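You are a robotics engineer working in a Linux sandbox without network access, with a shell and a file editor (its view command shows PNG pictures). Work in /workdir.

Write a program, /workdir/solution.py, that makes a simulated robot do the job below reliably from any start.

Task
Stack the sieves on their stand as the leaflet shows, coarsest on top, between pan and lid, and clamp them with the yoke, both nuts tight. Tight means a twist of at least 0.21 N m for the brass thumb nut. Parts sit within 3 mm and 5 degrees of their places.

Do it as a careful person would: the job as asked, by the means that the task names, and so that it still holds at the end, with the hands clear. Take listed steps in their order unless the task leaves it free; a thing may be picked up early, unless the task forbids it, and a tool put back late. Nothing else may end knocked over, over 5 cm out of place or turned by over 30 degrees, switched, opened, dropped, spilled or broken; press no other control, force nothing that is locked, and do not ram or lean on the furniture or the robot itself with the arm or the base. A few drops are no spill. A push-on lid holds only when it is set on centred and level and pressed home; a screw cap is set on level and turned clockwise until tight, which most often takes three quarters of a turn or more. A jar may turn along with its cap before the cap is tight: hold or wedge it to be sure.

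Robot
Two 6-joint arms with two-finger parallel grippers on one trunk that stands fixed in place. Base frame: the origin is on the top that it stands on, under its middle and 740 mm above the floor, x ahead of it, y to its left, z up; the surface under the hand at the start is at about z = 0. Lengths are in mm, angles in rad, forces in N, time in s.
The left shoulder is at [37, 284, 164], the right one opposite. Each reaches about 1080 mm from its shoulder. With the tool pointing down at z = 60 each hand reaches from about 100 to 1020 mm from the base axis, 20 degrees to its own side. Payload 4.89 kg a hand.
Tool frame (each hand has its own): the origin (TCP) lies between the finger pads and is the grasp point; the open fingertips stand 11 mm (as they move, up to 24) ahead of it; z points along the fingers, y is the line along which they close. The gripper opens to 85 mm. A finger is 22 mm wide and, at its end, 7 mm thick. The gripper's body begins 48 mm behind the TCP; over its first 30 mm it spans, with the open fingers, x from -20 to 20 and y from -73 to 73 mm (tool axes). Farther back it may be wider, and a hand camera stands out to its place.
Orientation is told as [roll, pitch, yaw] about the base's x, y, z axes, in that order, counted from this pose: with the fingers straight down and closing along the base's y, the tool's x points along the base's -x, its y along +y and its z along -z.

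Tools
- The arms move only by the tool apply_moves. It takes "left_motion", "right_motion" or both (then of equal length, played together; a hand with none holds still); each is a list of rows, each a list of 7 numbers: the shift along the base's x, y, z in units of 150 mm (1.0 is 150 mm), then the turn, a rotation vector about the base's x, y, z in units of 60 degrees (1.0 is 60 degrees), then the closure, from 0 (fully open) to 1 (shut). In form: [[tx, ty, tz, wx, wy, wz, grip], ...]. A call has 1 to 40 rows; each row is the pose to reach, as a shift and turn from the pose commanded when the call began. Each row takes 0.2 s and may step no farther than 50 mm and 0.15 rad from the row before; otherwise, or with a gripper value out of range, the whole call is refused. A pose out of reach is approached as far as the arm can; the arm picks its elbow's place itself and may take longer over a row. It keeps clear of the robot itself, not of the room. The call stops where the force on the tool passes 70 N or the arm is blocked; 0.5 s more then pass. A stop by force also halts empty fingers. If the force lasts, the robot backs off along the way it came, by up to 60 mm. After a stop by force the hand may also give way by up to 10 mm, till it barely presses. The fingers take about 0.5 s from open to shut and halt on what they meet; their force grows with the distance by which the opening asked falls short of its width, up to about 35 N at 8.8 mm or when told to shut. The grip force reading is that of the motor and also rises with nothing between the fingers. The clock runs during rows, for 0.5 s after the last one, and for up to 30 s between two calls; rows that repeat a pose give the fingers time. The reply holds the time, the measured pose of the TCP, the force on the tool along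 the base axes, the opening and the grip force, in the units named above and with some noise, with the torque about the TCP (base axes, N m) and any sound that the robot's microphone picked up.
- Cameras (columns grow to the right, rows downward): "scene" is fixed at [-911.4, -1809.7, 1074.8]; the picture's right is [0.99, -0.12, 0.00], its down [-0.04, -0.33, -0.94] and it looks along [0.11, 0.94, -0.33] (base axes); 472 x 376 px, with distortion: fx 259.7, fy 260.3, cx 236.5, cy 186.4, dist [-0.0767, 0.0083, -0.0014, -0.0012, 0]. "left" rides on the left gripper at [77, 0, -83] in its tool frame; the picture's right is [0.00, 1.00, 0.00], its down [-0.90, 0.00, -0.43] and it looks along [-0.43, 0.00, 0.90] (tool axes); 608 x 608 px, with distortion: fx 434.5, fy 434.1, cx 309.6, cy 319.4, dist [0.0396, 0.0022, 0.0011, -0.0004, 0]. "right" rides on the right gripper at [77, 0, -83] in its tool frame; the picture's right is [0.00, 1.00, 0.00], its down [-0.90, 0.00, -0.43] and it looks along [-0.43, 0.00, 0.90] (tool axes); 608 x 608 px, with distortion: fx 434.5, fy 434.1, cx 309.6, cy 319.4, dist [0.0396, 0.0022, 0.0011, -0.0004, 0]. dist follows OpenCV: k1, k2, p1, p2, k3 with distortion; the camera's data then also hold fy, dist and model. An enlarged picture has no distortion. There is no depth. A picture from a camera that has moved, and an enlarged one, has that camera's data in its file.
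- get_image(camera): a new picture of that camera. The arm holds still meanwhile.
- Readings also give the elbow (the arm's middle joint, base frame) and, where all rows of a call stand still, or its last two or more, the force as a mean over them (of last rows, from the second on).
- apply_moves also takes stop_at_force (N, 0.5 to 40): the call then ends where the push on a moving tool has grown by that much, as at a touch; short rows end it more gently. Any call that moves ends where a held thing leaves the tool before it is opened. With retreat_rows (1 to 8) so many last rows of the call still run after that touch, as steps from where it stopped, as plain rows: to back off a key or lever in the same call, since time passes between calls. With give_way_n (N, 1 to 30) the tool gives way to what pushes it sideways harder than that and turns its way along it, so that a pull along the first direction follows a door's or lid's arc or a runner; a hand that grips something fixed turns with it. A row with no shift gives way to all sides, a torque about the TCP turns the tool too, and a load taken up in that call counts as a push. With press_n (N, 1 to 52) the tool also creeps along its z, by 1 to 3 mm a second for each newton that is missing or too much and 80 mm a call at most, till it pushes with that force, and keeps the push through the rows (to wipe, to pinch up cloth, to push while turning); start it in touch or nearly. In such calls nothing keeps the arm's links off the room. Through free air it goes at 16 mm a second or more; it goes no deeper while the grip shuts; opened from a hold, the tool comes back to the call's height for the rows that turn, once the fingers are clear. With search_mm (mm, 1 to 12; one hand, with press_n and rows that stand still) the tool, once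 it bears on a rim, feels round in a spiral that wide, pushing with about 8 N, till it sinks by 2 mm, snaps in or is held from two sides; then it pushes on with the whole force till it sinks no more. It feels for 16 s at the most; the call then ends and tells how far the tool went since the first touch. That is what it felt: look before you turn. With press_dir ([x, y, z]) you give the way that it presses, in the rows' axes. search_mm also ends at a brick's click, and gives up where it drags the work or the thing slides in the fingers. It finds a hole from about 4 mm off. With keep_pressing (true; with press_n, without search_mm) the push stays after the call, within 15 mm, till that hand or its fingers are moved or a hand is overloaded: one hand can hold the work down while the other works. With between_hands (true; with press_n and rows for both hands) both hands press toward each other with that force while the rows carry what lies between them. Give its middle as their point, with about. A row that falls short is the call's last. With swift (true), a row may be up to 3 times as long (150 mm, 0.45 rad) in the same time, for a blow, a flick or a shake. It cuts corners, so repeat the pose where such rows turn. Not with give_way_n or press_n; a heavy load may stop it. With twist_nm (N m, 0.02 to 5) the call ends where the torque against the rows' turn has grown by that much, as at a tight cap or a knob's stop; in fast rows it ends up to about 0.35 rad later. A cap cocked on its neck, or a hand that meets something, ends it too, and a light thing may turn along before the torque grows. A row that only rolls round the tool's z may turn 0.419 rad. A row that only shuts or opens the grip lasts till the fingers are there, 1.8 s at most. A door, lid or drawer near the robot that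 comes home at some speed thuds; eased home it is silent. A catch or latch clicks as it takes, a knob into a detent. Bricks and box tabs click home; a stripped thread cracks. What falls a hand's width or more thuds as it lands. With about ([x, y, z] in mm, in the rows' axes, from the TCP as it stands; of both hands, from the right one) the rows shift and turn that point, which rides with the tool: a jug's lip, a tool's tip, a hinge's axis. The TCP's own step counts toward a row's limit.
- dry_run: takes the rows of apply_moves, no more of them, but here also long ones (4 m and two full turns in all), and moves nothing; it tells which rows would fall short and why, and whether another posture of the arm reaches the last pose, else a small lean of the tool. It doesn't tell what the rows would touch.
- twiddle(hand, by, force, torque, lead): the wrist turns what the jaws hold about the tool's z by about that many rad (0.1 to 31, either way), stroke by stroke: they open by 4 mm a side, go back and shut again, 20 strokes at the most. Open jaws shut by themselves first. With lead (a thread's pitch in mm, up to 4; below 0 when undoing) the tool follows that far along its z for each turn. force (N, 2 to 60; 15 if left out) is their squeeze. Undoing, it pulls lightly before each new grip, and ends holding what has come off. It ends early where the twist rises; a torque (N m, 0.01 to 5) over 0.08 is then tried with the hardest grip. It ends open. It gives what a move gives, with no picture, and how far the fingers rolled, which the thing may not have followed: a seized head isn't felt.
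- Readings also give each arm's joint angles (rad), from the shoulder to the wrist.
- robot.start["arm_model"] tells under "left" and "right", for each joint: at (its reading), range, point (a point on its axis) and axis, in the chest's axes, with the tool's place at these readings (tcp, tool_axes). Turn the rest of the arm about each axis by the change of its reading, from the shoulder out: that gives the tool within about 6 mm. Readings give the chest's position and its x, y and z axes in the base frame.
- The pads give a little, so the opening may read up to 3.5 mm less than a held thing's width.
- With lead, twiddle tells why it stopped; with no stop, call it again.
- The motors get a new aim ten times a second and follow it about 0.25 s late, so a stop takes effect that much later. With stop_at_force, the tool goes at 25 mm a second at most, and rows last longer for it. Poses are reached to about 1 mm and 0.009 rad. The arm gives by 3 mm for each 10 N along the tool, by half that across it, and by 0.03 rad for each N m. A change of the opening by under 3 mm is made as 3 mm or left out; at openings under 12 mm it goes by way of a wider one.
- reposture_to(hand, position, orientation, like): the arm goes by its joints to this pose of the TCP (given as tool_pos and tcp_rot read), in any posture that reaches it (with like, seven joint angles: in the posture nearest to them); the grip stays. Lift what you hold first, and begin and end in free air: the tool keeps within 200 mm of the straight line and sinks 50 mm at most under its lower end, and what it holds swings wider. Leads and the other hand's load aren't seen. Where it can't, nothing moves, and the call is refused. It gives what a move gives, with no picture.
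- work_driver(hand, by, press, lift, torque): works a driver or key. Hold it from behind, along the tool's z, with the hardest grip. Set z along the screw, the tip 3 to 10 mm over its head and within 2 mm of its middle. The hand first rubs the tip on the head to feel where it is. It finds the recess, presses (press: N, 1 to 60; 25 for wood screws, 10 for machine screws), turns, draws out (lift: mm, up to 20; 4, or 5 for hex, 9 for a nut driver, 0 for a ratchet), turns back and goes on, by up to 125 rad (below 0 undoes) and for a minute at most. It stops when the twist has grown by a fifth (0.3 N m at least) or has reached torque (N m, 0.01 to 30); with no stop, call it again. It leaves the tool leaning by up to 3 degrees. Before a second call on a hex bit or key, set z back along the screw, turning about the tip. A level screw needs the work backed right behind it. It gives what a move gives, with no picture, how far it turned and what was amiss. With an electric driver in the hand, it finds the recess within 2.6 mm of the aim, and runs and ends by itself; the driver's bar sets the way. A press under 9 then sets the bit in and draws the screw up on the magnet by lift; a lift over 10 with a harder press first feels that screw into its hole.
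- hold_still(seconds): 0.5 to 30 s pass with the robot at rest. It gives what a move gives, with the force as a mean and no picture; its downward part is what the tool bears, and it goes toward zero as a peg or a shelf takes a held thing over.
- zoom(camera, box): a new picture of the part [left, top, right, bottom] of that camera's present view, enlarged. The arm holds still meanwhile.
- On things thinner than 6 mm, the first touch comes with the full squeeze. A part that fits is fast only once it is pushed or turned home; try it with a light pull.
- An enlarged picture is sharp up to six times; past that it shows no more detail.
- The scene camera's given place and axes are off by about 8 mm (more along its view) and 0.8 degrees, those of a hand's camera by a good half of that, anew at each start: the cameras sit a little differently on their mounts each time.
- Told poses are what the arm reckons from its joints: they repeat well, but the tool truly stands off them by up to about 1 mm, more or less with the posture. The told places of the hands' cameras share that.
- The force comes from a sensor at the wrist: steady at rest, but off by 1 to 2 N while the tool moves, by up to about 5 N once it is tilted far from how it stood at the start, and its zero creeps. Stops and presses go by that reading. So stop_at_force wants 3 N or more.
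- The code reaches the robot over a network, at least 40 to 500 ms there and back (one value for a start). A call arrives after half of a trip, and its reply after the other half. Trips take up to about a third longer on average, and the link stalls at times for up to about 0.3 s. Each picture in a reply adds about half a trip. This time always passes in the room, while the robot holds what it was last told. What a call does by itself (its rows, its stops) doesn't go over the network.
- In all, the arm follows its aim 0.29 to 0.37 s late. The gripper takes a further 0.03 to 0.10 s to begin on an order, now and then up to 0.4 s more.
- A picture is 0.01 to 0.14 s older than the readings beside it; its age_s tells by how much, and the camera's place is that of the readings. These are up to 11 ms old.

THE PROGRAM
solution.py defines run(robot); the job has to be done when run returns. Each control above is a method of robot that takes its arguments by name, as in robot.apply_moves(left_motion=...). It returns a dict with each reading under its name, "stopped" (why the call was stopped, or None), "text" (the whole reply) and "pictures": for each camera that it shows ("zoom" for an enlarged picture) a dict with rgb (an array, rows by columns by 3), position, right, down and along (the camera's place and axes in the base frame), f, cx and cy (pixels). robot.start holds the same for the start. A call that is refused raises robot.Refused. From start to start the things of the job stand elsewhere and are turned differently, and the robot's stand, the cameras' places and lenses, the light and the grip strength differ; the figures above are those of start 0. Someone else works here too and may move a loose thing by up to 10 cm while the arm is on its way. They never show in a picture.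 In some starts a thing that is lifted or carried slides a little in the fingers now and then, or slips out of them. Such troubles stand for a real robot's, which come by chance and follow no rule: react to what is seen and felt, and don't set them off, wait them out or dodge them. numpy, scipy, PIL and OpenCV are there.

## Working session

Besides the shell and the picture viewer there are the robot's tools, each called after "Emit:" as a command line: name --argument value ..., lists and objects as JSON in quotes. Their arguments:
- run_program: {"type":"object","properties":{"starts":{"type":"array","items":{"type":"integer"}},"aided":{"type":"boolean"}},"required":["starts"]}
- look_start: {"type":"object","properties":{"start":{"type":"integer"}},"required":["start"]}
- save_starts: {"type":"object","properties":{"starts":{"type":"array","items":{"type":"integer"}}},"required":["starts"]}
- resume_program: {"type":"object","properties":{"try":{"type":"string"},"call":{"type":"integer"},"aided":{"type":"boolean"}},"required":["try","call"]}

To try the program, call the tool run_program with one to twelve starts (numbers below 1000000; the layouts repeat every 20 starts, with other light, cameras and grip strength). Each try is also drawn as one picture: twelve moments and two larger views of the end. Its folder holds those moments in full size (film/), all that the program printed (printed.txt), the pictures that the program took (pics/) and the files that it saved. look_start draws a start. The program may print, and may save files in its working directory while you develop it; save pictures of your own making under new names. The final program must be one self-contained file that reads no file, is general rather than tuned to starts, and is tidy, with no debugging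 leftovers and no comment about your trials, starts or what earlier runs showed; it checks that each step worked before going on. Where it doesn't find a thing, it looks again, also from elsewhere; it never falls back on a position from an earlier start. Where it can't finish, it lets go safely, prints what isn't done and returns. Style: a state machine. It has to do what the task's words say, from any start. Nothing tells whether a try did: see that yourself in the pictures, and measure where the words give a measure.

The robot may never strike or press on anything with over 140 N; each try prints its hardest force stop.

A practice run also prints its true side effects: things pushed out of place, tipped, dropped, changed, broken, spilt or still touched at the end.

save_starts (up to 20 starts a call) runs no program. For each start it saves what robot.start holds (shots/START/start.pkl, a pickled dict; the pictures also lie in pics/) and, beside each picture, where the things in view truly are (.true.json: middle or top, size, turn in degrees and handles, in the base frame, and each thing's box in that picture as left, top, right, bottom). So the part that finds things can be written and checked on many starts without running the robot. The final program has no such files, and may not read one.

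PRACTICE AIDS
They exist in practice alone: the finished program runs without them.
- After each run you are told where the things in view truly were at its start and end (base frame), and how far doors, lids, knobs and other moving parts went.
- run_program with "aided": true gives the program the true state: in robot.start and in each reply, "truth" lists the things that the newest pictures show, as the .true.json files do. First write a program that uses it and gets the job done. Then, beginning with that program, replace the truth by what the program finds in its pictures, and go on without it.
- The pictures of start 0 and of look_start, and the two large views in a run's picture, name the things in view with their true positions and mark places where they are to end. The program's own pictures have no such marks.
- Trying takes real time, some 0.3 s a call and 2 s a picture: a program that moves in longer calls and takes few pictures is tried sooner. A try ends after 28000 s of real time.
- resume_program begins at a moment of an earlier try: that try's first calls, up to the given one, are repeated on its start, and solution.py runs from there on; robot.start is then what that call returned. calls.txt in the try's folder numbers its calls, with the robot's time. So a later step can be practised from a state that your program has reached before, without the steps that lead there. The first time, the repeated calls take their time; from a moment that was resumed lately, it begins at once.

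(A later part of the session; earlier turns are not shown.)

```bash
cd /workdir && cat src/g_job.py
```

```text
# ---------------------------------------------------------------- the job

HOVER = 38.0            # height of the last look over the grip
TIGHT = 0.30            # N m asked of each nut, with a margin over the 0.21 that counts as tight
LEAFLET_FOOT = 215.0    # the leaflet leans back from about this far behind the stand
TRIES_PER_PART = 10
MOST_SETBACKS = 50
SEAT_TRIALS = [(0, 0), (1.5, 0), (-1.5, 0), (0, 1.5), (0, -1.5), (2, 2), (-2, 2), (-2, -2), (2, -2), (0, 0)]


class GiveUp(Exception):
    """The job can't be finished."""


class Job:
    """A state machine: each state is a method that does one step, checks it, and returns the next state."""

    def __init__(self, robot):
        self.robot = robot
        self.hands = [Hand(robot, "right"), Hand(robot, "left")]
        self.hand = self.hands[0]       # the hand at work
        self.parts = make_parts()
        self.done = 0                   # how many parts are in their places
        self.tight = False
        self.spots = []                 # flat places where parts have stood
        self.plan = None
        self.source = None              # where the part was taken from
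        self.held = None                # the part's pose in the tool's frame, as last seen
        self.gripped = None             # the same when it was gripped
        self.drift = np.zeros(3)        # how far the top of the stack is off the stand's axis
        self.trim = np.zeros(3)         # correction of the aim for the present part

    def run(self):
        state, setbacks = self.survey, 0
        while state:
            try:
                state = state()
            except (Setback, self.robot.Refused) as trouble:
                print(f"{state.__name__}: {trouble}")
                setbacks += 1
                if state == self.finish:
                    break
                state = self.recover if setbacks < MOST_SETBACKS else self.finish
            except GiveUp as trouble:
                print(trouble)
                state = self.finish
        missing = [part.name for part in self.waiting] + ["tightening the nuts"] * (not self.tight)
        print("Not done: " + ", ".join(missing) if missing else "The stack is built and clamped.")

    # ---- what is known

    @property
    def part(self):
        return self.parts[self.done]

    @property
    def placed(self):
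        return self.parts[:self.done]

    @property
    def waiting(self):
        return self.parts[self.done:]

    @property
    def neighbours(self):
        """The waiting parts other than the present one whose places are known."""
        return [part for part in self.waiting[1:] if part.pose]

    def use(self, hand):
        for other in self.hands:
            if other is not hand:
                other.park()
        self.hand = hand
        return hand

    def hands_for(self, point):
        """Both hands, the one on point's side of the stand first."""
        return self.hands if point[1] < self.hand.stand.p[1] + 60 else self.hands[::-1]

    def stack_top(self):
        """The height of the highest flat face on the stand."""
        return max([BASE_TOP] + [part.seat.p[2] + part.top for part in self.placed if not part.on_thread])

    def obstacles(self, hand):
        """Points on everything but the present part that the hand could run into."""
        rods = [ring_points(4, z, 4) + rod for rod in RODS for z in np.arange(ROD_TOP, BASE_TOP, -8)]
        base = grid([0, 0, BASE_TOP], BASE_SIZE / 2 + 1, 10)
        built = [part.seat(part.hull()) for part in self.placed]
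        return np.vstack([hand.stand(np.vstack(rods + [base] + built))]
                         + [part.pose(part.hull()) for part in self.neighbours])

    def leaflet(self):
        """Points that fence off the leaflet."""
        wall = [[LEAFLET_FOOT + 0.2 * z, y, z] for y in range(-400, 401, 20) for z in range(0, 281, 20)]
        return self.hand.stand.p + wall

    def stand_is_there(self, view):
        known = self.hand.stand
        for part in self.placed:
            view.hide((known @ part.seat)(part.hull()))
        seen = sight_base(view, known, 0)
        return seen and apart(seen.p, known.p) < 2.5 and angle_between(seen, known) < rad(1)

    def spot(self, view, part, centre, reach):
        """The part within reach of centre and at about its height, made sure of in an enlarged picture; or None."""
        places = grid(centre, reach, part.grain)
        places = places[places[:, 0] < self.hand.stand.p[0] + LEAFLET_FOOT + 10]
        for rough in sorted(likely_poses(view, part, places), key=lambda pose: apart(pose.p, centre))[:4]:
            pose = sight_part(self.hand.close_up(part, rough.p), part, rough.p, 16)
            if pose:
                return pose
        return None

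    # ---- getting to know the place

    def survey(self):
        """Looks for the stand, with either hand and from several places."""
        for hand in self.hands:
            hand.move(raised(hand.pose, 420))
        for x, y in ((290, 240), (330, 20), (260, -100), (420, 100), (420, -100)):
            for hand in self.hands[::-1]:
                self.use(hand).travel(upright([x, y * hand.side, 420], 0))
                stand = sight_stand(hand.look())
                if stand:
                    for each in self.hands:
                        each.stand, each.mount, each.calibrated = stand, np.zeros(6), False
                    return self.calibrate
        raise GiveUp("The stand is nowhere to be seen.")

    def calibrate(self):
        """Finds how a camera sits on its hand: it looks straight down both rods, turned differently each time."""
        hand = self.use(next(hand for hand in self.hands[::-1] if not hand.calibrated))
        near, far = sorted(RODS + ROD_TOP * UP, key=lambda tip: -hand.side * hand.stand(tip)[1])
        sightings = []
        for tip, yaw, height in ((near, 0, 290), (near, -90, 265), (far, 0, 290), (far, 90, 265)):
            hand.travel(hand.camera_over(hand.stand(tip), hand.stand.yaw + np.pi + rad(yaw) * hand.side, height))
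            view = hand.look()
            ring, share = fit(view, RING, home_in(view, RING, hand.stand, 30, 3), [5, 5, 10, 0, 0, 0], 2)
            if share < 0.5:
                raise Setback("the stand's ring isn't where it was")
            sightings.append((view.told, view.camera.inverse()(ring(RING_TOP * UP)), RING_TOP * UP, 0.7))
            hand.mount, hand.stand, miss = solve_mount(sightings, hand.stand)
            view = hand.zoom(hand.stand(tip), 20)
            seen = sight_rod(view, ROD_ON_BASE, hand.stand(tip), 16)
            if seen is not None:
                sightings.append((view.told, view.camera.inverse()(seen), tip, 0.0))
                hand.mount, hand.stand, miss = solve_mount(sightings, hand.stand)
        if len(sightings) < 7 or miss > 1.5:
            raise Setback(f"the {hand.name} camera's views of the stand disagree")
        hand.calibrated = True
        return self.take_stock

    def take_stock(self):
        """Notes the parts that lie on this hand's side."""
        hand = self.hand
        hand.travel(upright(hand.stand.p + [-15, 240 * hand.side, 400], 0))
        view = hand.look()
        for part in self.waiting:
            part.pose = part.pose or self.spot(view, part, hand.stand.p + [40, 300 * hand.side, part.rest], (200, 260))
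            if part.pose and isinstance(part, Nut):
                view.hide(part.pose(part.hull()))
        self.spots = [part.pose.p for part in self.parts if part.pose and isinstance(part, Dish)]
        return self.next_part if all(hand.calibrated for hand in self.hands) else self.calibrate

    # ---- one part after the other

    def next_part(self):
        if not self.waiting:
            return self.tighten
        self.part.tries += 1
        if self.part.tries > TRIES_PER_PART:
            raise GiveUp(f"The {self.part.name} won't go into its place.")
        return self.run_down if self.part.on_thread else self.find

    def find(self):
        """Looks for the part where it was last seen, then all over the table."""
        part, stand = self.part, self.hand.stand.p
        last = [part.pose.p] if part.pose else []
        sweep = [stand + [x, y, 0] for x in (20, 160, -110) for y in (0, 170, -170, 340, -340, 500, -500)]
        for place in last + sorted(sweep, key=lambda p: apart(p, (last + [stand])[0])):
            pose = self.look_for(part, place)
            if pose and apart(pose.p, place) > 45:
                pose = self.look_for(part, pose.p) or pose
            if pose:
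                part.pose = pose
                return self.recheck
        raise GiveUp(f"The {part.name} is nowhere to be seen.")

    def look_for(self, part, place):
        """Looks down at place for the part, on the table, on other parts and on the stand."""
        hand = self.use(self.hands_for(place)[0])
        if not hand.face(place, np.pi, 140 if part.labelled else 80):
            return None
        view = hand.look()
        for nut in self.placed:
            if nut.on_thread:
                view.hide(nut.pose(nut.hull()))
        below = place * [1, 1, 0]
        for centre, reach in ((below + max(place[2], part.rest) * UP, 40), (below + part.rest * UP, 220),
                              (below + 25 * UP, 220), (hand.stand.p + (self.stack_top() - 4) * UP, 100)):
            pose = self.spot(view, part, centre, reach)
            if pose:
                view.hide(pose(part.hull()))
                self.note_neighbours(view, pose)
                return pose
        return None

    def note_neighbours(self, view, pose):
        """Follows the parts near pose, in case they were moved."""
        for part in self.neighbours:
            if apart(part.pose.p, pose.p) < 250 and view.within(part.pose.p):
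                seen, share = fit_sideways(view, part, part.pose)
                if share < 0.6 * part.agreement or apart(seen.p, part.pose.p) > 4:
                    mistaken = isinstance(part, Nut) and apart(part.pose.p, pose.p) < 20
                    part.pose = self.spot(view, part, part.pose.p, 110) or (None if mistaken else part.pose)

    def recheck(self):
        """After a setback, makes sure of the stand's place and that the top of the stack still sits right."""
        if self.part.tries > 1:
            self.follow_stand()
            clear = apart(self.part.pose.p, self.hand.stand.p) > 125
            flaw = clear and self.placed and not self.placed[-1].on_thread and self.flaw(self.placed[-1], 1.0)
            if flaw:
                self.done -= 1
                raise Setback(flaw)
        return self.read_label if self.part.labelled else self.choose_grip

    def follow_stand(self):
        """Looks at the stand; if it was moved, notes its new place."""
        hand = self.hand
        for side in (0, 0.8, -0.8):
            if hand.face(hand.stand.p, hand.stand.yaw + side, 130):
                view = hand.look()
                if self.stand_is_there(view):
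                    return
                rough = home_in(view, BASE, hand.stand, 120, 6).p
                stand = sight_base(view, Pose.level(rough, best_yaw(view, BASE, rough)), 20)
                if stand and apart(stand.p, hand.stand.p) > 4:
                    change = stand @ hand.stand.inverse()
                    for each in self.hands:
                        each.stand = change @ each.stand
                    return

    def read_label(self):
        """Goes round the sieve till its label shows."""
        part = self.part
        hand = self.use(self.hands_for(part.pose.p)[0])
        for side in rad([180, 90, -90, 0, 135, -135]):
            if hand.face(part.pose.p, side, 140):
                view = hand.close_up(part, part.pose.p)
                pose = sight_part(view, part, part.pose.p, 12)
                if pose is None and side == np.pi:
                    raise Setback(f"the {part.name} has gone from where it stood")
                turned = pose and sight_label(view, pose)
                if turned:
                    part.pose = turned
                    return self.choose_grip
        print(f"The label of the {part.name} doesn't show.")
        return self.choose_grip

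    def choose_grip(self):
        """Picks a way to the part's seat; if there is none, one to a spot where it can be taken better."""
        part = self.part
        hands = self.hands_for(part.pose.p)
        spots = [part.pose.p] * bool(part.labelled and part.pose.p[2] < part.rest + 3)
        spots += sorted(self.spots, key=lambda p: apart(p, part.pose.p))
        spares = [Pose.level(spot, self.hand.stand.yaw + part.seat.yaw) for spot in spots if self.is_free(spot)]
        for hand, spare in [(hand, None) for hand in hands] + [(hands[0], spare) for spare in spares[:3]]:
            for plan in sorted(plans(hand, part, spare, self.obstacles(hand), self.leaflet()), key=lambda p: p.cost)[:15]:
                pick = part.pose @ plan.pick @ plan.grip
                place = (spare or hand.stand @ part.seat) @ plan.place @ plan.grip
                over_pick, over_place = raised(pick, SAFE_HEIGHT), raised(place, SAFE_HEIGHT)
                if hand.can_reach(over_pick, pick.shifted(-2 * UP), over_pick, over_place, place):
                    self.plan = plan
                    part.grips_tried.append(pick)
                    return self.approach
        raise Setback(f"no grip on the {part.name} is in reach")

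    def is_free(self, spot):
        room = min(self.part.radius, RIM) + 8
        return all(apart(part.pose(part.hull()), spot).min() > room for part in self.neighbours)

    def approach(self):
        """Hovers over the grip and looks once more."""
        part, plan = self.part, self.plan
        hand = self.use(plan.hand)
        hand.opening = part.opening
        hand.travel((part.pose @ plan.pick @ plan.grip).shifted(HOVER * UP))
        view = hand.look()
        pose, share = measure(view, part, home_in(view, part.outline, part.pose, 8, 2))
        if share < 0.8 * part.agreement or apart(pose.p, part.pose.p) > 7:
            raise Setback(f"the {part.name} isn't where it was")
        part.pose = pose
        self.source = pose @ plan.pick
        return self.grip

    def grip(self):
        part, hand = self.part, self.hand
        goal = self.source @ self.plan.grip
        hand.settle(goal.shifted((HOVER - 8) * UP), 0.7)
        hand.lower(goal.p[2], 8, step=5)
        if hand.pose.p[2] > goal.p[2] + 3.5:
            raise Setback(f"the fingers didn't get down to the {part.name}")
        hand.set_opening(0)
        if not self.holds():
            raise Setback(f"the fingers closed to {hand.width} mm, not on the {part.name}")
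        pose, share = fit_sideways(hand.look(), part, self.source)
        if share < 0.5 * part.agreement:
            raise Setback(f"the {part.name} doesn't show between the fingers")
        self.gripped = self.held = hand.pose.inverse() @ pose
        return self.set_aside if self.plan.spare else self.carry

    def holds(self):
        return self.hand.opening == 0 and abs(self.hand.width - self.part.width) < 2.5

    def check_hold(self, view):
        """Measures how the part has slid since it was gripped; too much is a setback."""
        seen = self.holds() and sight_held(view, self.part, self.hand.pose, self.gripped)
        if not seen:
            raise Setback(f"the {self.part.name} has slipped from its grip")
        self.held = seen
        if angle_between(seen, self.gripped) > rad(12) or np.linalg.norm(seen.p - self.gripped.p) > 9:
            raise Setback(f"the {self.part.name} has slid too far in the fingers")

    def landing(self, above=0.0):
        """The tool's pose with the part set into its place, or that far above it."""
        seat = self.hand.stand @ self.part.seat @ self.plan.place
        return seat.shifted(self.trim + (self.part.thread + above) * UP) @ self.held.inverse()

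    def carry(self):
        """Brings the part over the stand and makes sure that the stand is still there."""
        part, hand = self.part, self.hand
        self.trim = np.zeros(3) if part.on_rods else self.drift / 2
        hand.move(hand.pose.shifted(30 * UP), 10)
        hand.travel(raised(self.landing(), SAFE_HEIGHT), 30)
        view = hand.look()
        self.check_hold(view)
        view.hide((hand.pose @ self.held)(part.hull()))
        there = self.trim_to_rod() if part.on_rods else self.stand_is_there(view)
        if not there and part.tries < 3:
            raise Setback("the stand doesn't show where it was")
        return self.aim

    def trim_to_rod(self):
        """Corrects the aim by a close look at the rod's tip; tells whether it showed."""
        part, hand = self.part, self.hand
        above = self.landing(part.entry + 12)
        eye = hand.camera(above).p
        tip = min(hand.stand(RODS + ROD_TOP * UP), key=lambda tip: apart(tip, eye if isinstance(part, Yoke) else above.p))
        hand.move(above.shifted(30 * hand.stand.R[:, 0] if isinstance(part, Yoke) else (tip - eye) * [1, 1, 0]), 20)
        seen = sight_rod(hand.zoom(tip, 14), ROD_TIP, tip, 3)
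        if seen is not None:
            self.trim = seen - tip
        return seen is not None

    def aim(self):
        """Brings the part to just over its seat and looks once more how it is held."""
        self.hand.move(self.landing(self.part.entry + 12), 20)
        self.check_hold(self.hand.look())
        return self.seat

    def seat(self):
        """Lowers the part till it bears; if it has caught on an edge, tries a little to each side.

        It is home where it bears at the height of its seat, or well under the edge that it caught on.
        """
        part, hand = self.part, self.hand
        bottom, edge = self.landing().p[2], 4.0
        for x, y in SEAT_TRIALS[:1] if part.on_rods else SEAT_TRIALS:
            hand.settle(self.landing(part.entry + edge + 2).shifted([x, y, 0]), 0.35 if part.on_rods else 0.5)
            if not hand.lower(bottom - 7, 6 if part.on_rods else 4, step=2):
                raise Setback(f"nothing bears the {part.name}")
            if part.on_rods and hand.pose.p[2] > bottom + 3.3:
                hand.feel_in()
            if not self.holds():
                raise Setback(f"the {part.name} has slipped from its grip")
            height = hand.pose.p[2] - bottom
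            if height < max(3.3, min(edge - 4.5, 8)):
                self.let_go()
                return self.run_down if isinstance(part, Nut) else self.inspect
            edge = max(edge, height)
        raise Setback(f"the {part.name} doesn't go home")

    def let_go(self):
        self.part.pose = self.hand.pose @ self.held @ self.plan.pick.inverse()
        self.held = None
        self.hand.set_opening(self.part.opening)
        if not self.part.on_rods:
            self.hand.rise()

    def inspect(self):
        """Looks whether the part sits right; if not, it is taken up again."""
        flaw = self.flaw(self.part, 0.75 if self.part.tries < 4 else 1.0)
        if flaw:
            raise Setback(flaw)
        self.done += 1
        return self.next_part

    def flaw(self, part, leeway):
        """What is wrong with the way the part sits, given this share of 3 mm and 5 degrees; None if nothing is."""
        hand = self.hand
        due = hand.stand @ part.seat
        hand.rise()
        for side in (0, 0.5, -0.5):
            if hand.face(due.p, hand.stand.yaw + side, 130 if part.labelled else 60):
                view = hand.close_up(part, due.p)
                pose = sight_part(view, part, due.p, 12)
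                if pose:
                    break
        else:
            return f"the {part.name} doesn't show in its place"
        turned = part.labelled and sight_label(view, pose)
        if part.labelled and not turned and leeway < 1:
            return f"the label of the {part.name} doesn't face the front"
        angle = max(pose.tilt, angle_between(turned, due) if turned else 0)
        self.drift = (pose.p - due.p) * [1, 1, 0]
        if apart(pose.p, due.p) > 3 * leeway or abs(pose.p[2] - due.p[2]) > 3 or angle > rad(5) * leeway:
            return f"the {part.name} sits {np.linalg.norm(pose.p - due.p):.1f} mm and {np.degrees(angle):.0f} degrees off"
        return None

    def set_aside(self):
        """Sets the part down on a flat spot, to be taken anew."""
        self.hand.move(self.hand.pose.shifted(45 * UP), 10)
        self.put_down(self.plan.spare @ self.plan.place)
        return self.next_part

    def put_down(self, pose):
        hand = self.hand
        goal = pose @ self.held.inverse()
        if apart(goal.p, hand.pose.p) > 5 or angle_between(goal, hand.pose) > 0.1:
            hand.travel(goal.shifted(45 * UP), 30)
        elif hand.pose.p[2] > goal.p[2] + 45:
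            hand.move(goal.shifted(45 * UP), 30)
        hand.lower(goal.p[2] - 10, 5)
        self.let_go()

    def empty_hand(self):
        if self.held and self.holds():
            self.put_down(self.source)
        self.held = None
        if self.hand.opening == 0:
            self.hand.set_opening(min(self.hand.width + 16, WIDE_OPEN))
        self.hand.rise()

    def recover(self):
        """Puts back whatever is in the hand and starts on the part afresh."""
        self.empty_hand()
        return self.next_part if all(hand.calibrated for hand in self.hands) else self.survey

    # ---- the nuts

    def over_nut(self, nut):
        """Puts the open fingers round a nut on its rod; returns how high it is over its seat, or None if not seen."""
        hand = self.hand
        goal = Pose(nut.pose.p) @ next(nut.grips())[0]
        goal = upright(goal.p - 2.5 * UP, hand.bearing(goal)[0])
        hand.opening = nut.opening
        if apart(hand.pose.p, goal.p) > 15 or hand.pose.p[2] > goal.p[2] + 30:
            hand.travel(goal.shifted(25 * UP))
        hand.settle(goal, 0.5)
        return sight_nut_height(hand.look(), nut, np.r_[nut.pose.p[:2], nut.seat.p[2]])

    def run_down(self):
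        """Runs the nut down to just above the yoke, so that neither nut tips it."""
        nut, hand = self.part, self.hand
        height = self.over_nut(nut)
        if not nut.on_thread:
            if height is None or height > nut.thread + 4:
                raise Setback(f"the {nut.name} doesn't show on its thread")
            nut.on_thread, height = True, nut.thread
        left = 2 * np.pi * ((height or 0) - 0.7) / THREAD_PITCH
        while left > 0.5:
            rolled, snug = hand.screw(min(left, 16), 0.08)
            left = 0 if snug else left - max(rolled, 1)
        nut.pose.p[2] = nut.seat.p[2]
        height = self.over_nut(nut)
        if height is not None and height > 3:
            nut.pose.p[2] += height
            raise Setback(f"the {nut.name} is still {height:.1f} mm up its rod")
        self.done += 1
        return self.next_part

    def tighten(self):
        """Takes the nuts in turn, first snug, then tight; the last round shows that both hold the torque."""
        first, second = self.parts[-2:]
        for nut, torque in ((second, 0.1), (first, 0.2), (second, TIGHT), (first, TIGHT), (second, TIGHT)):
            height = self.over_nut(nut)
            if height is not None and height > 4:
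                raise GiveUp(f"The {nut.name} doesn't come down on the yoke.")
            if not any(self.hand.screw(12, min(torque, most))[1] for most in (TIGHT, TIGHT, 0.24)):
                raise GiveUp(f"The {nut.name} doesn't get tight.")
        self.tight = True
        return self.finish

    def finish(self):
        """Lets go of everything and takes the hands away."""
        self.empty_hand()
        for hand in self.hands:
            hand.park()
        return None


def run(robot):
    Job(robot).run()
```

```bash
cd /workdir && cat dev/tail.py dev/build.sh dev/cl.py dev/load.py; cat dev/sum.py
```

```text
# ======== development wrapper
import pickle as _pk, io as _io, sys as _sys, traceback as _tb, time as _tm, builtins as _bi
_LOG = []; _TXT = []; _TRUTH = {}; _CLK = [0]; _NOTES = []; _NOW = {}
_pp = lambda p: p and (p.p.copy(), p.R.copy())
def log(*a):
    _TXT.append(f"{_CLK[0]:6.1f} #{len(_LOG)} " + " ".join(str(np.round(x, 2)) if isinstance(x, (np.ndarray, float, np.floating)) else str(x) for x in a))
def print(*a):
    log("PRINT", *a); _bi.print(f"{_CLK[0]:.0f}s", *[str(x)[:110] for x in a])
class _Proxy:
    def __init__(s, r): s.r = r; s.start = r.start; s.Refused = r.Refused
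    def __getattr__(s, n):
        def call(**k):
            rep = getattr(s.r, n)(**k); _CLK[0] = rep.get("clock", _CLK[0])
            keep = dict(rep); keep["pictures"] = {c: {**p, "rgb": cv2.imencode(".png", p["rgb"])[1]} for c, p in rep.get("pictures", {}).items()}
            _LOG.append((n, k, keep))
            j = _NOW.get("job")
            _NOTES.append(j and dict(state=_NOW["state"], done=j.done, hand=j.hand.name, mount=j.hand.mount.copy(), stand=_pp(j.hand.stand), held=_pp(j.held), gripped=_pp(j.gripped), pose=_pp(j.parts[min(j.done, 9)].pose)))
            if rep.get("truth") and n not in ("dry_run",): _TRUTH["now"] = rep["truth"]
            if n in ("twiddle",) or rep.get("stopped") or "search_mm" in k:
                h = k.get("hand") or ("left" if "left_motion" in k else "right")
                log("  ", n, {a: b for a, b in k.items() if "motion" not in a}, rep.get("stopped"), rep.get(h + "_tool_pos"), "F", rep.get(h + "_force"), "w", rep.get(h + "_width"),
                    [l for l in rep["text"].split("\n") if not l.startswith(("left", "right", "chest", "clock", "stopped"))])
            return rep
        return call
def _truth(name):
    key = "nut" if "nut" in name else name
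    return [(t["centre"], t["yaw"], t["tilt"]) for t in _TRUTH.get("now", []) if key in t["name"] and "leaflet" not in t["name"]]
def _desc(p): return "None" if p is None else f"{np.round(p.p, 1)} yaw {np.degrees(p.yaw):.1f} tilt {np.degrees(p.tilt):.1f}"
def _wrap(name):
    f = getattr(Job, name)
    def g(s, *a):
        part = s.parts[min(s.done, 9)]; t = _tm.process_time(); _NOW.update(job=s, state=name)
        try:
            return f(s, *a)
        finally:
            x = ""
            if name in ("find", "read_label", "approach"): x = _desc(part.pose)
            if name == "calibrate": x = [(np.round(h.mount * [1, 1, 1, 1e3, 1e3, 1e3], 1).tolist(), _desc(h.stand)) for h in s.hands], _truth("stand")
            if name == "take_stock": x = [(p.name, p.pose and np.round(p.pose.p).tolist()) for p in s.parts]
            if name == "inspect": x = f"drift {np.round(s.drift, 2)}"
            if name == "choose_grip" and s.plan: x = f"{s.plan.hand.name} cost {s.plan.cost:.1f} pick {np.degrees(s.plan.pick.yaw):.0f} lean {np.degrees(Pose(R=s.plan.grip.R @ FINGERS_DOWN).tilt):.0f} spare {_desc(s.plan.spare)}"
            if name in ("grip", "carry", "aim") and s.held: x = f"held {np.round(s.held.p - s.plan.grip.inverse().p, 1)} {np.round(np.degrees(rotvec(s.held.R @ s.plan.grip.R)), 1)} at {_desc(s.hand.pose @ s.held)} w {s.hand.width}" + (f" off {np.round(s.trim,2)}" if name == "aim" else "")
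            log(name.upper(), part.name, x, "T", _truth(part.name), f"cpu {_tm.process_time() - t:.1f}")
    g.__name__ = name
    setattr(Job, name, g)
for _n in "survey calibrate take_stock find recheck read_label choose_grip approach grip carry aim seat inspect set_aside recover run_down tighten finish".split(): _wrap(_n)
def _spy(name, fmt):
    f = globals()[name]
    def g(*a):
        r = f(*a); log("    ." + name, fmt(r, *a)); return r
    globals()[name] = g
_spy("sight_held", lambda r, v, p, t, h: None if r is None else f"{np.round(r.p - h.p, 2)} {np.round(np.degrees(rotvec(r.R @ h.R.T)), 1)}")
_spy("sight_base", lambda r, v, n, *a: None if r is None else f"{np.round(r.p - n.p, 2)} {np.degrees(wrap(r.yaw - n.yaw)):.2f}")
_spy("sight_nut_height", lambda r, *a: r)
_spy("sight_part", lambda r, v, p, n, *a: f"{p.name} near {np.round(n)} {_desc(r)}")
_spy("sight_rod", lambda r, v, m, n, *a: None if r is None else np.round(r - n, 2))
_spy("solve_mount", lambda r, *a: f"{np.round(r[0] * [1,1,1,1e3,1e3,1e3], 1)} miss {r[2]:.2f}")
_spy("sight_label", lambda r, *a: _desc(r))
def run(robot):
    try:
        if "_EXPERIMENT" in globals(): _EXPERIMENT(_Proxy(robot))
        else: Job(_Proxy(robot)).run()
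    except Exception:
        print(_tb.format_exc()[-100:]); log(_tb.format_exc())
    open("log.txt", "w").write("\n".join(_TXT) + "\n"); _pk.dump(dict(start=robot.start, calls=_LOG, notes=_NOTES), open("calls.pkl", "wb"))
#!/bin/sh
cd /workdir; cat src/[a-z]_*.py > solution.py
[ "$1" = final ] || cat dev/tail.py $1 >> solution.py
python3 -c "import ast;ast.parse(open('solution.py').read())" && wc -l solution.py
exec(open('/workdir/dev/load.py').read())
import re
class Run:
    def __init__(s,name):
        s.name=name
        d=pickle.load(open(f'/workdir/runs/{name}/calls.pkl','rb')); s.start=d['start']; s.calls=d['calls']; s.notes=d.get('notes',[])
        s.log=open(f'/workdir/runs/{name}/log.txt').read().split('\n')
    def pic(s,i):
        n,k,r=s.calls[i]; c,p=next(iter(r['pictures'].items())); return k['camera'],{**p,'rgb':cv2.imdecode(p['rgb'],1)}
    def state(s,i,h):
        for n,k,r in s.calls[i::-1]:
            if h+'_tool_pos' in r: return toolpose(r[h+'_tool_pos'],r[h+'_tcp_rot']),r[h+'_width']
    def view(s,i,mount=np.zeros(6)):
        h,p=s.pic(i); t,w=s.state(i,h); return View(p,t,w,np.array(mount,float))
    def truth(s,i,key):
        return [t for t in s.calls[i][2].get('truth',[]) if key in t['name']]
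    def pics(s,a=0,b=None): return [i for i,(n,k,r) in enumerate(s.calls) if n in('get_image','zoom') and i>=a and (b is None or i<b)]
def draw(im,v,outline,pose,col=(255,0,255),S=1):
    pts,ok=outline.edge(pose.inverse()(v.camera.p))
    for u,w in v.project(pose(pts[ok]))*S+(S-1)/2:
        if 0<=u<im.shape[1]-1 and 0<=w<im.shape[0]-1: im[int(round(w)),int(round(u))]=col
    return im
def _note(s,i):
    n=dict(s.notes[i])
    for k in ('stand','held','gripped','pose'): n[k]=n[k] and Pose(*n[k])
    return n
Run.note=_note
Run.nview=lambda s,i: s.view(i,s.notes[i]['mount'])
def tpose(R,i,name,height):
    t=R.truth(i,name); t=[x for x in t if 'tray' not in x['name']]
    return t and (np.array(t[0]['centre'],float)-height/2*UP, t[0]['tilt'])
import glob,pickle,sys
exec(''.join(open(f).read() for f in sorted(glob.glob('/workdir/src/[a-z]_*.py'))))
def toolpose(pos,rot): return Pose(pos,Rotation.from_euler('xyz',rot).as_matrix()@FINGERS_DOWN)
def data(run):
    d=pickle.load(open(f'/workdir/runs/{run}/data.pkl','rb')); return d if isinstance(d,dict) else dict(data=d,T={})
def view(q,mount=np.zeros(6),w=None): return View(q['pic'],toolpose(q['pos'],q['rot']),w if w is not None else (q.get('w') or 85),mount)
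def montage(ims,out,cols,S=None):
    if S: ims=[cv2.resize(i,(S,S*i.shape[0]//i.shape[1]),interpolation=cv2.INTER_AREA) for i in ims]
    h,w=ims[0].shape[:2]; W=np.zeros((h*((len(ims)+cols-1)//cols),w*cols,3),np.uint8)
    for i,im in enumerate(ims): W[i//cols*h:i//cols*h+h,i%cols*w:i%cols*w+w]=im
    cv2.imwrite(out,W[...,::-1])
def rgb8(a): return np.clip(np.nan_to_num(a)*130,0,255).astype(np.uint8)
DBG=0
STARTS=[3,5,6,7,8,9,11,13,15,19]
# summary of runs: setbacks and final truth errors
exec(open('/workdir/dev/ev.py').read().split("if __name__")[0])
for r in runs(sys.argv[1:]):
    R=Run(r)
    for k,l in enumerate(R.log):
        if 'PRINT' in l and ('left the tool' in l or 'slipped' in l):
            print(r,[x[:12]+x[12:].split(' held')[0].split('  ')[0][:40]+' T'+x.split(' T ')[-1][:110] for x in R.log[k-1:k+3] if ' T ' in x], [x.split('measured one')[-1][:24] for x in R.log[k-3:k] if 'measured one' in x])
```

```bash
cd /workdir && for r in runs/017_*; do echo "== $r"; grep PRINT $r/log.txt | cut -c1-150; done
```

```text
== runs/017_start103
 162.4 #128 PRINT approach: the blue sieve isn't where it was
 376.9 #280 PRINT inspect: the black sieve sits 1.2 mm and 4 degrees off
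 436.9 #325 PRINT carry: the move was stopped in row 4 (right hand): the held thing left the tool; the commanded pose is now the measured one
 501.0 #372 PRINT carry: the move was stopped in row 6 (right hand): the held thing left the tool; the commanded pose is now the measured one
1078.9 #508 PRINT The stack is built and clamped.
== runs/017_start106
 835.6 #414 PRINT The stack is built and clamped.
== runs/017_start107
 917.5 #432 PRINT The stack is built and clamped.
== runs/017_start108
 148.8 #139 PRINT approach: the green sieve isn't where it was
 846.3 #423 PRINT The stack is built and clamped.
== runs/017_start110
 148.4 #130 PRINT seat: the pan doesn't go home
 382.8 #308 PRINT carry: the black sieve has slid too far in the fingers
1036.3 #501 PRINT The stack is built and clamped.
== runs/017_start111
 288.3 #231 PRINT approach: the black sieve isn't where it was
 307.7 #249 PRINT approach: the black sieve isn't where it was
 397.9 #317 PRINT seat: the black sieve doesn't go home
 443.6 #346 PRINT approach: the black sieve isn't where it was
1110.8 #575 PRINT The stack is built and clamped.
== runs/017_start112
 223.4 #172 PRINT approach: the yellow sieve isn't where it was
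 381.7 #292 PRINT inspect: the lid sits 2.5 mm and 0 degrees off
 937.3 #449 PRINT The stack is built and clamped.
== runs/017_start113
  79.6 #85 PRINT carry: the move was stopped in row 4 (right hand): the held thing left the tool; the commanded pose is now the measured one
 162.6 #159 PRINT seat: the pan doesn't go home
 193.1 #181 PRINT carry: the move was stopped in row 4 (right hand): the held thing left the tool; the commanded pose is now the measured one
 294.3 #262 PRINT carry: the move was stopped in row 4 (right hand): the held thing left the tool; the commanded pose is now the measured one
 998.9 #562 PRINT The stack is built and clamped.
== runs/017_start114
 102.5 #88 PRINT aim: the pan has slid too far in the fingers
 968.0 #440 PRINT The stack is built and clamped.
== runs/017_start115
 172.0 #131 PRINT inspect: the blue sieve sits 0.9 mm and 5 degrees off
 969.8 #445 PRINT The stack is built and clamped.
== runs/017_start116
 873.3 #428 PRINT The stack is built and clamped.
== runs/017_start117
1013.1 #421 PRINT The stack is built and clamped.
```

```bash
cd /workdir && grep -n -B14 -A10 "doesn't go home" runs/017_start110/log.txt | cut -c1-260 | head -60
```

```text
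64-  91.5 #87 CARRY pan held [ 2.6 -2.9 -0.3] [0.  0.2 0.2] at [319.6 -35.3 253.6] yaw -1.8 tilt 0.3 w 3.2 T [([318.0, -33.0, 264.0], -46.0, 1)] cpu 0.2
65-  95.0 #89     .sight_held [ 2.78 -1.93 -0.02] [ 0.  0. -0.]
66-  95.0 #89 AIM pan held [ 2.6 -2.7 -0.4] [0.  0.2 0.2] at [318.  -33.8  43.8] yaw -1.8 tilt 0.2 w 3.2 off [0. 0. 0.] T [([316.0, -31.0, 54.0], -46.0, 1)] cpu 0.2
67- 100.7 #94    apply_moves {'stop_at_force': 4} stopped in row 4 (right hand): the force on the tool changed by as much as was asked; the commanded pose now lies on the row's line, as far along as the tool got [367.2, -32.1, 74.9] F [0.5, 0.1, -0.4] w 3.2 []
68- 105.9 #98    apply_moves {'stop_at_force': 4} stopped in row 8 (right hand): the force on the tool changed by as much as was asked; the commanded pose now lies on the row's line, as far along as the tool got [368.4, -32.2, 75.2] F [0.0, 0.6, -1.6] w 3.2 []
69- 111.1 #102    apply_moves {'stop_at_force': 4} stopped in row 8 (right hand): the force on the tool changed by as much as was asked; the commanded pose now lies on the row's line, as far along as the tool got [365.1, -31.9, 74.6] F [-0.1, 0.3, -0.8] w 3.2 
70- 116.4 #106    apply_moves {'stop_at_force': 4} stopped in row 9 (right hand): the force on the tool changed by as much as was asked; the commanded pose now lies on the row's line, as far along as the tool got [366.9, -30.7, 74.1] F [-0.1, -0.1, 0.2] w 3.2 
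71- 123.8 #112    apply_moves {'stop_at_force': 4} stopped in row 10 (right hand): the force on the tool changed by as much as was asked; the commanded pose now lies on the row's line, as far along as the tool got [367.5, -34.1, 71.9] F [0.4, 0.3, -0.2] w 3.2 
72- 128.9 #116    apply_moves {'stop_at_force': 4} stopped in row 7 (right hand): the force on the tool changed by as much as was asked; the commanded pose now lies on the row's line, as far along as the tool got [368.5, -30.1, 75.0] F [0.4, 0.0, 0.4] w 3.2 []
73- 132.2 #118    apply_moves {'stop_at_force': 4} stopped in row 9 (right hand): the force on the tool changed by as much as was asked; the commanded pose now lies on the row's line, as far along as the tool got [364.9, -30.1, 74.0] F [0.3, 0.0, -0.4] w 3.2 [
74- 135.6 #120    apply_moves {'stop_at_force': 4} stopped in row 8 (right hand): the force on the tool changed by as much as was asked; the commanded pose now lies on the row's line, as far along as the tool got [364.5, -33.8, 74.1] F [0.0, 0.4, -0.3] w 3.2 [
75- 144.0 #127    apply_moves {'stop_at_force': 4} stopped in row 9 (right hand): the force on the tool changed by as much as was asked; the commanded pose now lies on the row's line, as far along as the tool got [368.3, -34.6, 72.5] F [0.0, 0.6, -1.5] w 3.2 [
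76- 148.4 #130    apply_moves {'stop_at_force': 4} stopped in row 9 (right hand): the force on the tool changed by as much as was asked; the commanded pose now lies on the row's line, as far along as the tool got [367.6, -31.5, 73.8] F [-0.3, 0.1, 0.4] w 3.2 [
77- 148.4 #130 SEAT pan  T [([317.0, -30.0, 45.0], -46.0, 3)] cpu 0.1
78: 148.4 #130 PRINT seat: the pan doesn't go home
79- 159.0 #134    apply_moves {'stop_at_force': 5} stopped in row 15 (right hand): the force on the tool changed by as much as was asked; the commanded pose now lies on the row's line, as far along as the tool got [360.5, -270.1, 52.3] F [0.0, 0.4, -1.2] w 3.2
80- 162.4 #136 RECOVER pan  T [([327.0, -233.0, 22.0], -92.0, 0)] cpu 0.0
81- 164.6 #140     .sight_part pan near [ 351. -198.   12.] None
82- 164.6 #141     .sight_part pan near [ 328. -232.    4.] [ 327.6 -232.     4.9] yaw 0.0 tilt 0.0
83- 164.6 #141 FIND pan [ 327.6 -232.     4.9] yaw 0.0 tilt 0.0 T [([327.0, -233.0, 22.0], -92.0, 0)] cpu 0.9
84- 168.2 #144     .sight_base [-0.29 -0.48  0.  ] -0.02
85- 168.2 #144 RECHECK pan  T [([327.0, -233.0, 22.0], -92.0, 0)] cpu 0.1
86- 168.2 #145 CHOOSE_GRIP pan right cost 6.4 pick -108 lean 0 spare None T [([327.0, -233.0, 22.0], -92.0, 0)] cpu 0.4
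87- 173.2 #148 APPROACH pan [ 327.4 -232.4    4.5] yaw 0.0 tilt 0.0 T [([327.0, -233.0, 22.0], -92.0, 0)] cpu 0.2
88- 178.0 #152 GRIP pan held [ 1. -0.  0.] [-0.1  0.   0. ] at [ 327.4 -232.3    4.5] yaw -108.0 tilt 0.0 w 4.0 T [([327.0, -233.0, 22.0], -93.0, 0)] cpu 0.1
```

```bash
cd /workdir && sed -n 52,66p runs/017_start110/log.txt | cut -c1-230; grep -n "CALIBRATE" runs/017_start110/log.txt | cut -c1-400; echo; grep -n -B20 "doesn't go home" runs/017_start113/log.txt | sed 's/stopped in row.*got//' | cut -c1-220
```

```text
  69.0 #69     .sight_part yoke near [ 255. -302.   11.] [ 232.9 -301.9   10.6] yaw 89.4 tilt 0.0
  69.0 #70     .sight_part first nut near [ 339. -336.    4.] [ 337.6 -335.1    4. ] yaw 0.0 tilt 0.0
  69.0 #71     .sight_part second nut near [ 325. -406.    4.] [ 324.8 -404.8    4. ] yaw 0.0 tilt 0.0
  69.0 #71 TAKE_STOCK pan [('pan', [326.0, -235.0, 5.0]), ('blue sieve', [436.0, 304.0, 4.0]), ('green sieve', [461.0, -236.0, 4.0]), ('yellow sieve', [297.0, 167.0, 2.0]), ('red sieve', [437.0, 168.0, 4.0]), ('black sieve', [296.
  75.0 #75     .sight_part pan near [ 326. -235.    5.] [ 326.2 -234.8    4.7] yaw 0.0 tilt 0.0
  75.0 #75 FIND pan [ 326.2 -234.8    4.7] yaw 0.0 tilt 0.0 T [([325.0, -236.0, 22.0], -91.0, 0)] cpu 0.5
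  75.0 #75 RECHECK pan  T [([325.0, -236.0, 22.0], -91.0, 0)] cpu 0.0
  75.0 #76 CHOOSE_GRIP pan right cost 5.9 pick -48 lean 0 spare None T [([325.0, -236.0, 22.0], -91.0, 0)] cpu 0.4
  80.6 #79 APPROACH pan [ 326.  -235.8    3.7] yaw 0.0 tilt 0.0 T [([325.0, -236.0, 22.0], -91.0, 0)] cpu 0.2
  85.1 #83 GRIP pan held [-0.2 -0.7 -0.3] [0.  0.2 0.2] at [ 326.5 -235.9    3.7] yaw -48.0 tilt 0.0 w 3.6 T [([326.0, -236.0, 22.0], -91.0, 0)] cpu 0.1
  91.5 #87     .sight_held [ 2.74 -2.17 -0.01] [-0. -0.  0.]
  91.5 #87     .sight_base [ 0.2  -0.26  0.  ] -0.03
  91.5 #87 CARRY pan held [ 2.6 -2.9 -0.3] [0.  0.2 0.2] at [319.6 -35.3 253.6] yaw -1.8 tilt 0.3 w 3.2 T [([318.0, -33.0, 264.0], -46.0, 1)] cpu 0.2
  95.0 #89     .sight_held [ 2.78 -1.93 -0.02] [ 0.  0. -0.]
  95.0 #89 AIM pan held [ 2.6 -2.7 -0.4] [0.  0.2 0.2] at [318.  -33.8  43.8] yaw -1.8 tilt 0.2 w 3.2 off [0. 0. 0.] T [([316.0, -31.0, 54.0], -46.0, 1)] cpu 0.2
15:  26.8 #22 CALIBRATE pan ([([0.0, 0.0, 0.0, 0.0, 0.0, 0.0], '[317.2 -35.9   0. ] yaw 178.6 tilt 0.0'), ([-3.7, 2.2, 2.0, 2.6, -1.2, 2.2], '[316.6 -33.3   0. ] yaw 178.2 tilt 0.0')], [([317.0, -34.0, 112.0], -92.0, 0)]) T [([325.0, -236.0, 22.0], -91.0, 0)] cpu 1.2
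47:  64.1 #61 CALIBRATE pan ([([-0.8, 0.3, 1.2, -3.8, -2.7, -5.9], '[317.8 -33.1   0. ] yaw 178.1 tilt 0.0'), ([-3.7, 2.2, 2.0, 2.6, -1.2, 2.2], '[316.6 -33.3   0. ] yaw 178.2 tilt 0.0')], [([317.0, -34.0, 112.0], -92.0, 0)]) T [([325.0, -236.0, 22.0], -91.0, 0)] cpu 1.3

70-  87.3 #94 RECHECK pan  T [([276.0, -194.0, 22.0], -89.0, 0)] cpu 0.1
71-  87.3 #95 CHOOSE_GRIP pan right cost 6.2 pick -96 lean 0 spare None T [([276.0, -194.0, 22.0], -89.0, 0)] cpu 0.4
72-  91.8 #98 APPROACH pan [ 276.5 -192.8    4.3] yaw 0.0 tilt 0.0 T [([276.0, -194.0, 22.0], -89.0, 0)] cpu 0.2
73-  96.1 #102 GRIP pan held [-0.5  0.2 -0.6] [ 0.1  0.  -0. ] at [ 277.7 -192.4    4.3] yaw -96.0 tilt 0.0 w 3.6 T [([277.0, -193.0, 22.0], -90.0, 0)] cpu 0.1
74- 103.0 #106     .sight_held [ 1.93 -2.2  -0.01] [ 0. -0.  0.]
75- 103.0 #106     .sight_base [ 0.04 -0.08  0.  ] 0.07
76- 103.0 #106 CARRY pan held [ 1.4 -2.  -0.6] [ 0.1  0.  -0. ] at [258.1   9.7 254.8] yaw 0.0 tilt 0.6 w 3.2 T [([257.0, 11.0, 267.0], 9.0, 1)] cpu 0.2
77- 106.1 #108     .sight_held [ 1.63 -2.06 -0.01] [-0. -0. -0.]
78- 106.1 #108 AIM pan held [ 1.1 -1.8 -0.6] [ 0.1  0.  -0. ] at [255.7  10.7  43.2] yaw -0.2 tilt 0.2 w 3.2 off [0. 0. 0.] T [([254.0, 12.0, 56.0], 9.0, 0)] cpu 0.2
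79- 109.6 #111    apply_moves {'stop_at_force': 4}  [305.7, 12.2, 72.5] F [-0.1, -0.5, -1.6] w 3.2 []
80- 113.3 #114    apply_moves {'stop_at_force': 4}  [306.9, 11.9, 72.1] F [-0.2, -1.3, -0.4] w 3.2 []
81- 120.4 #121    apply_moves {'stop_at_force': 4}  [303.4, 12.3, 73.1] F [0.5, -0.3, -0.1] w 3.2 []
82- 123.4 #123    apply_moves {'stop_at_force': 4}  [305.5, 12.8, 73.3] F [-0.3, -1.2, -0.3] w 3.2 []
83- 127.7 #126    apply_moves {'stop_at_force': 4}  [306.0, 10.6, 69.4] F [0.0, -0.5, -0.9] w 3.2 []
84- 135.0 #133    apply_moves {'stop_at_force': 4}  [307.0, 13.4, 74.2] F [-0.1, -0.6, -1.5] w 3.2 []
85- 140.5 #138    apply_moves {'stop_at_force': 4}  [302.7, 13.7, 73.6] F [-0.2, 0.3, -1.9] w 3.2 []
86- 147.9 #145    apply_moves {'stop_at_force': 4}  [304.0, 10.0, 72.7] F [-0.3, 0.3, -1.4] w 3.2 []
87- 155.3 #152    apply_moves {'stop_at_force': 4}  [306.6, 10.7, 71.5] F [-0.8, -0.6, -1.2] w 3.2 []
88- 162.6 #159    apply_moves {'stop_at_force': 4}  [305.5, 11.5, 72.9] F [-0.1, 0.0, -1.4] w 3.2 []
89- 162.6 #159 SEAT pan  T [([255.0, 12.0, 45.0], 8.0, 1)] cpu 0.1
90: 162.6 #159 PRINT seat: the pan doesn't go home
```

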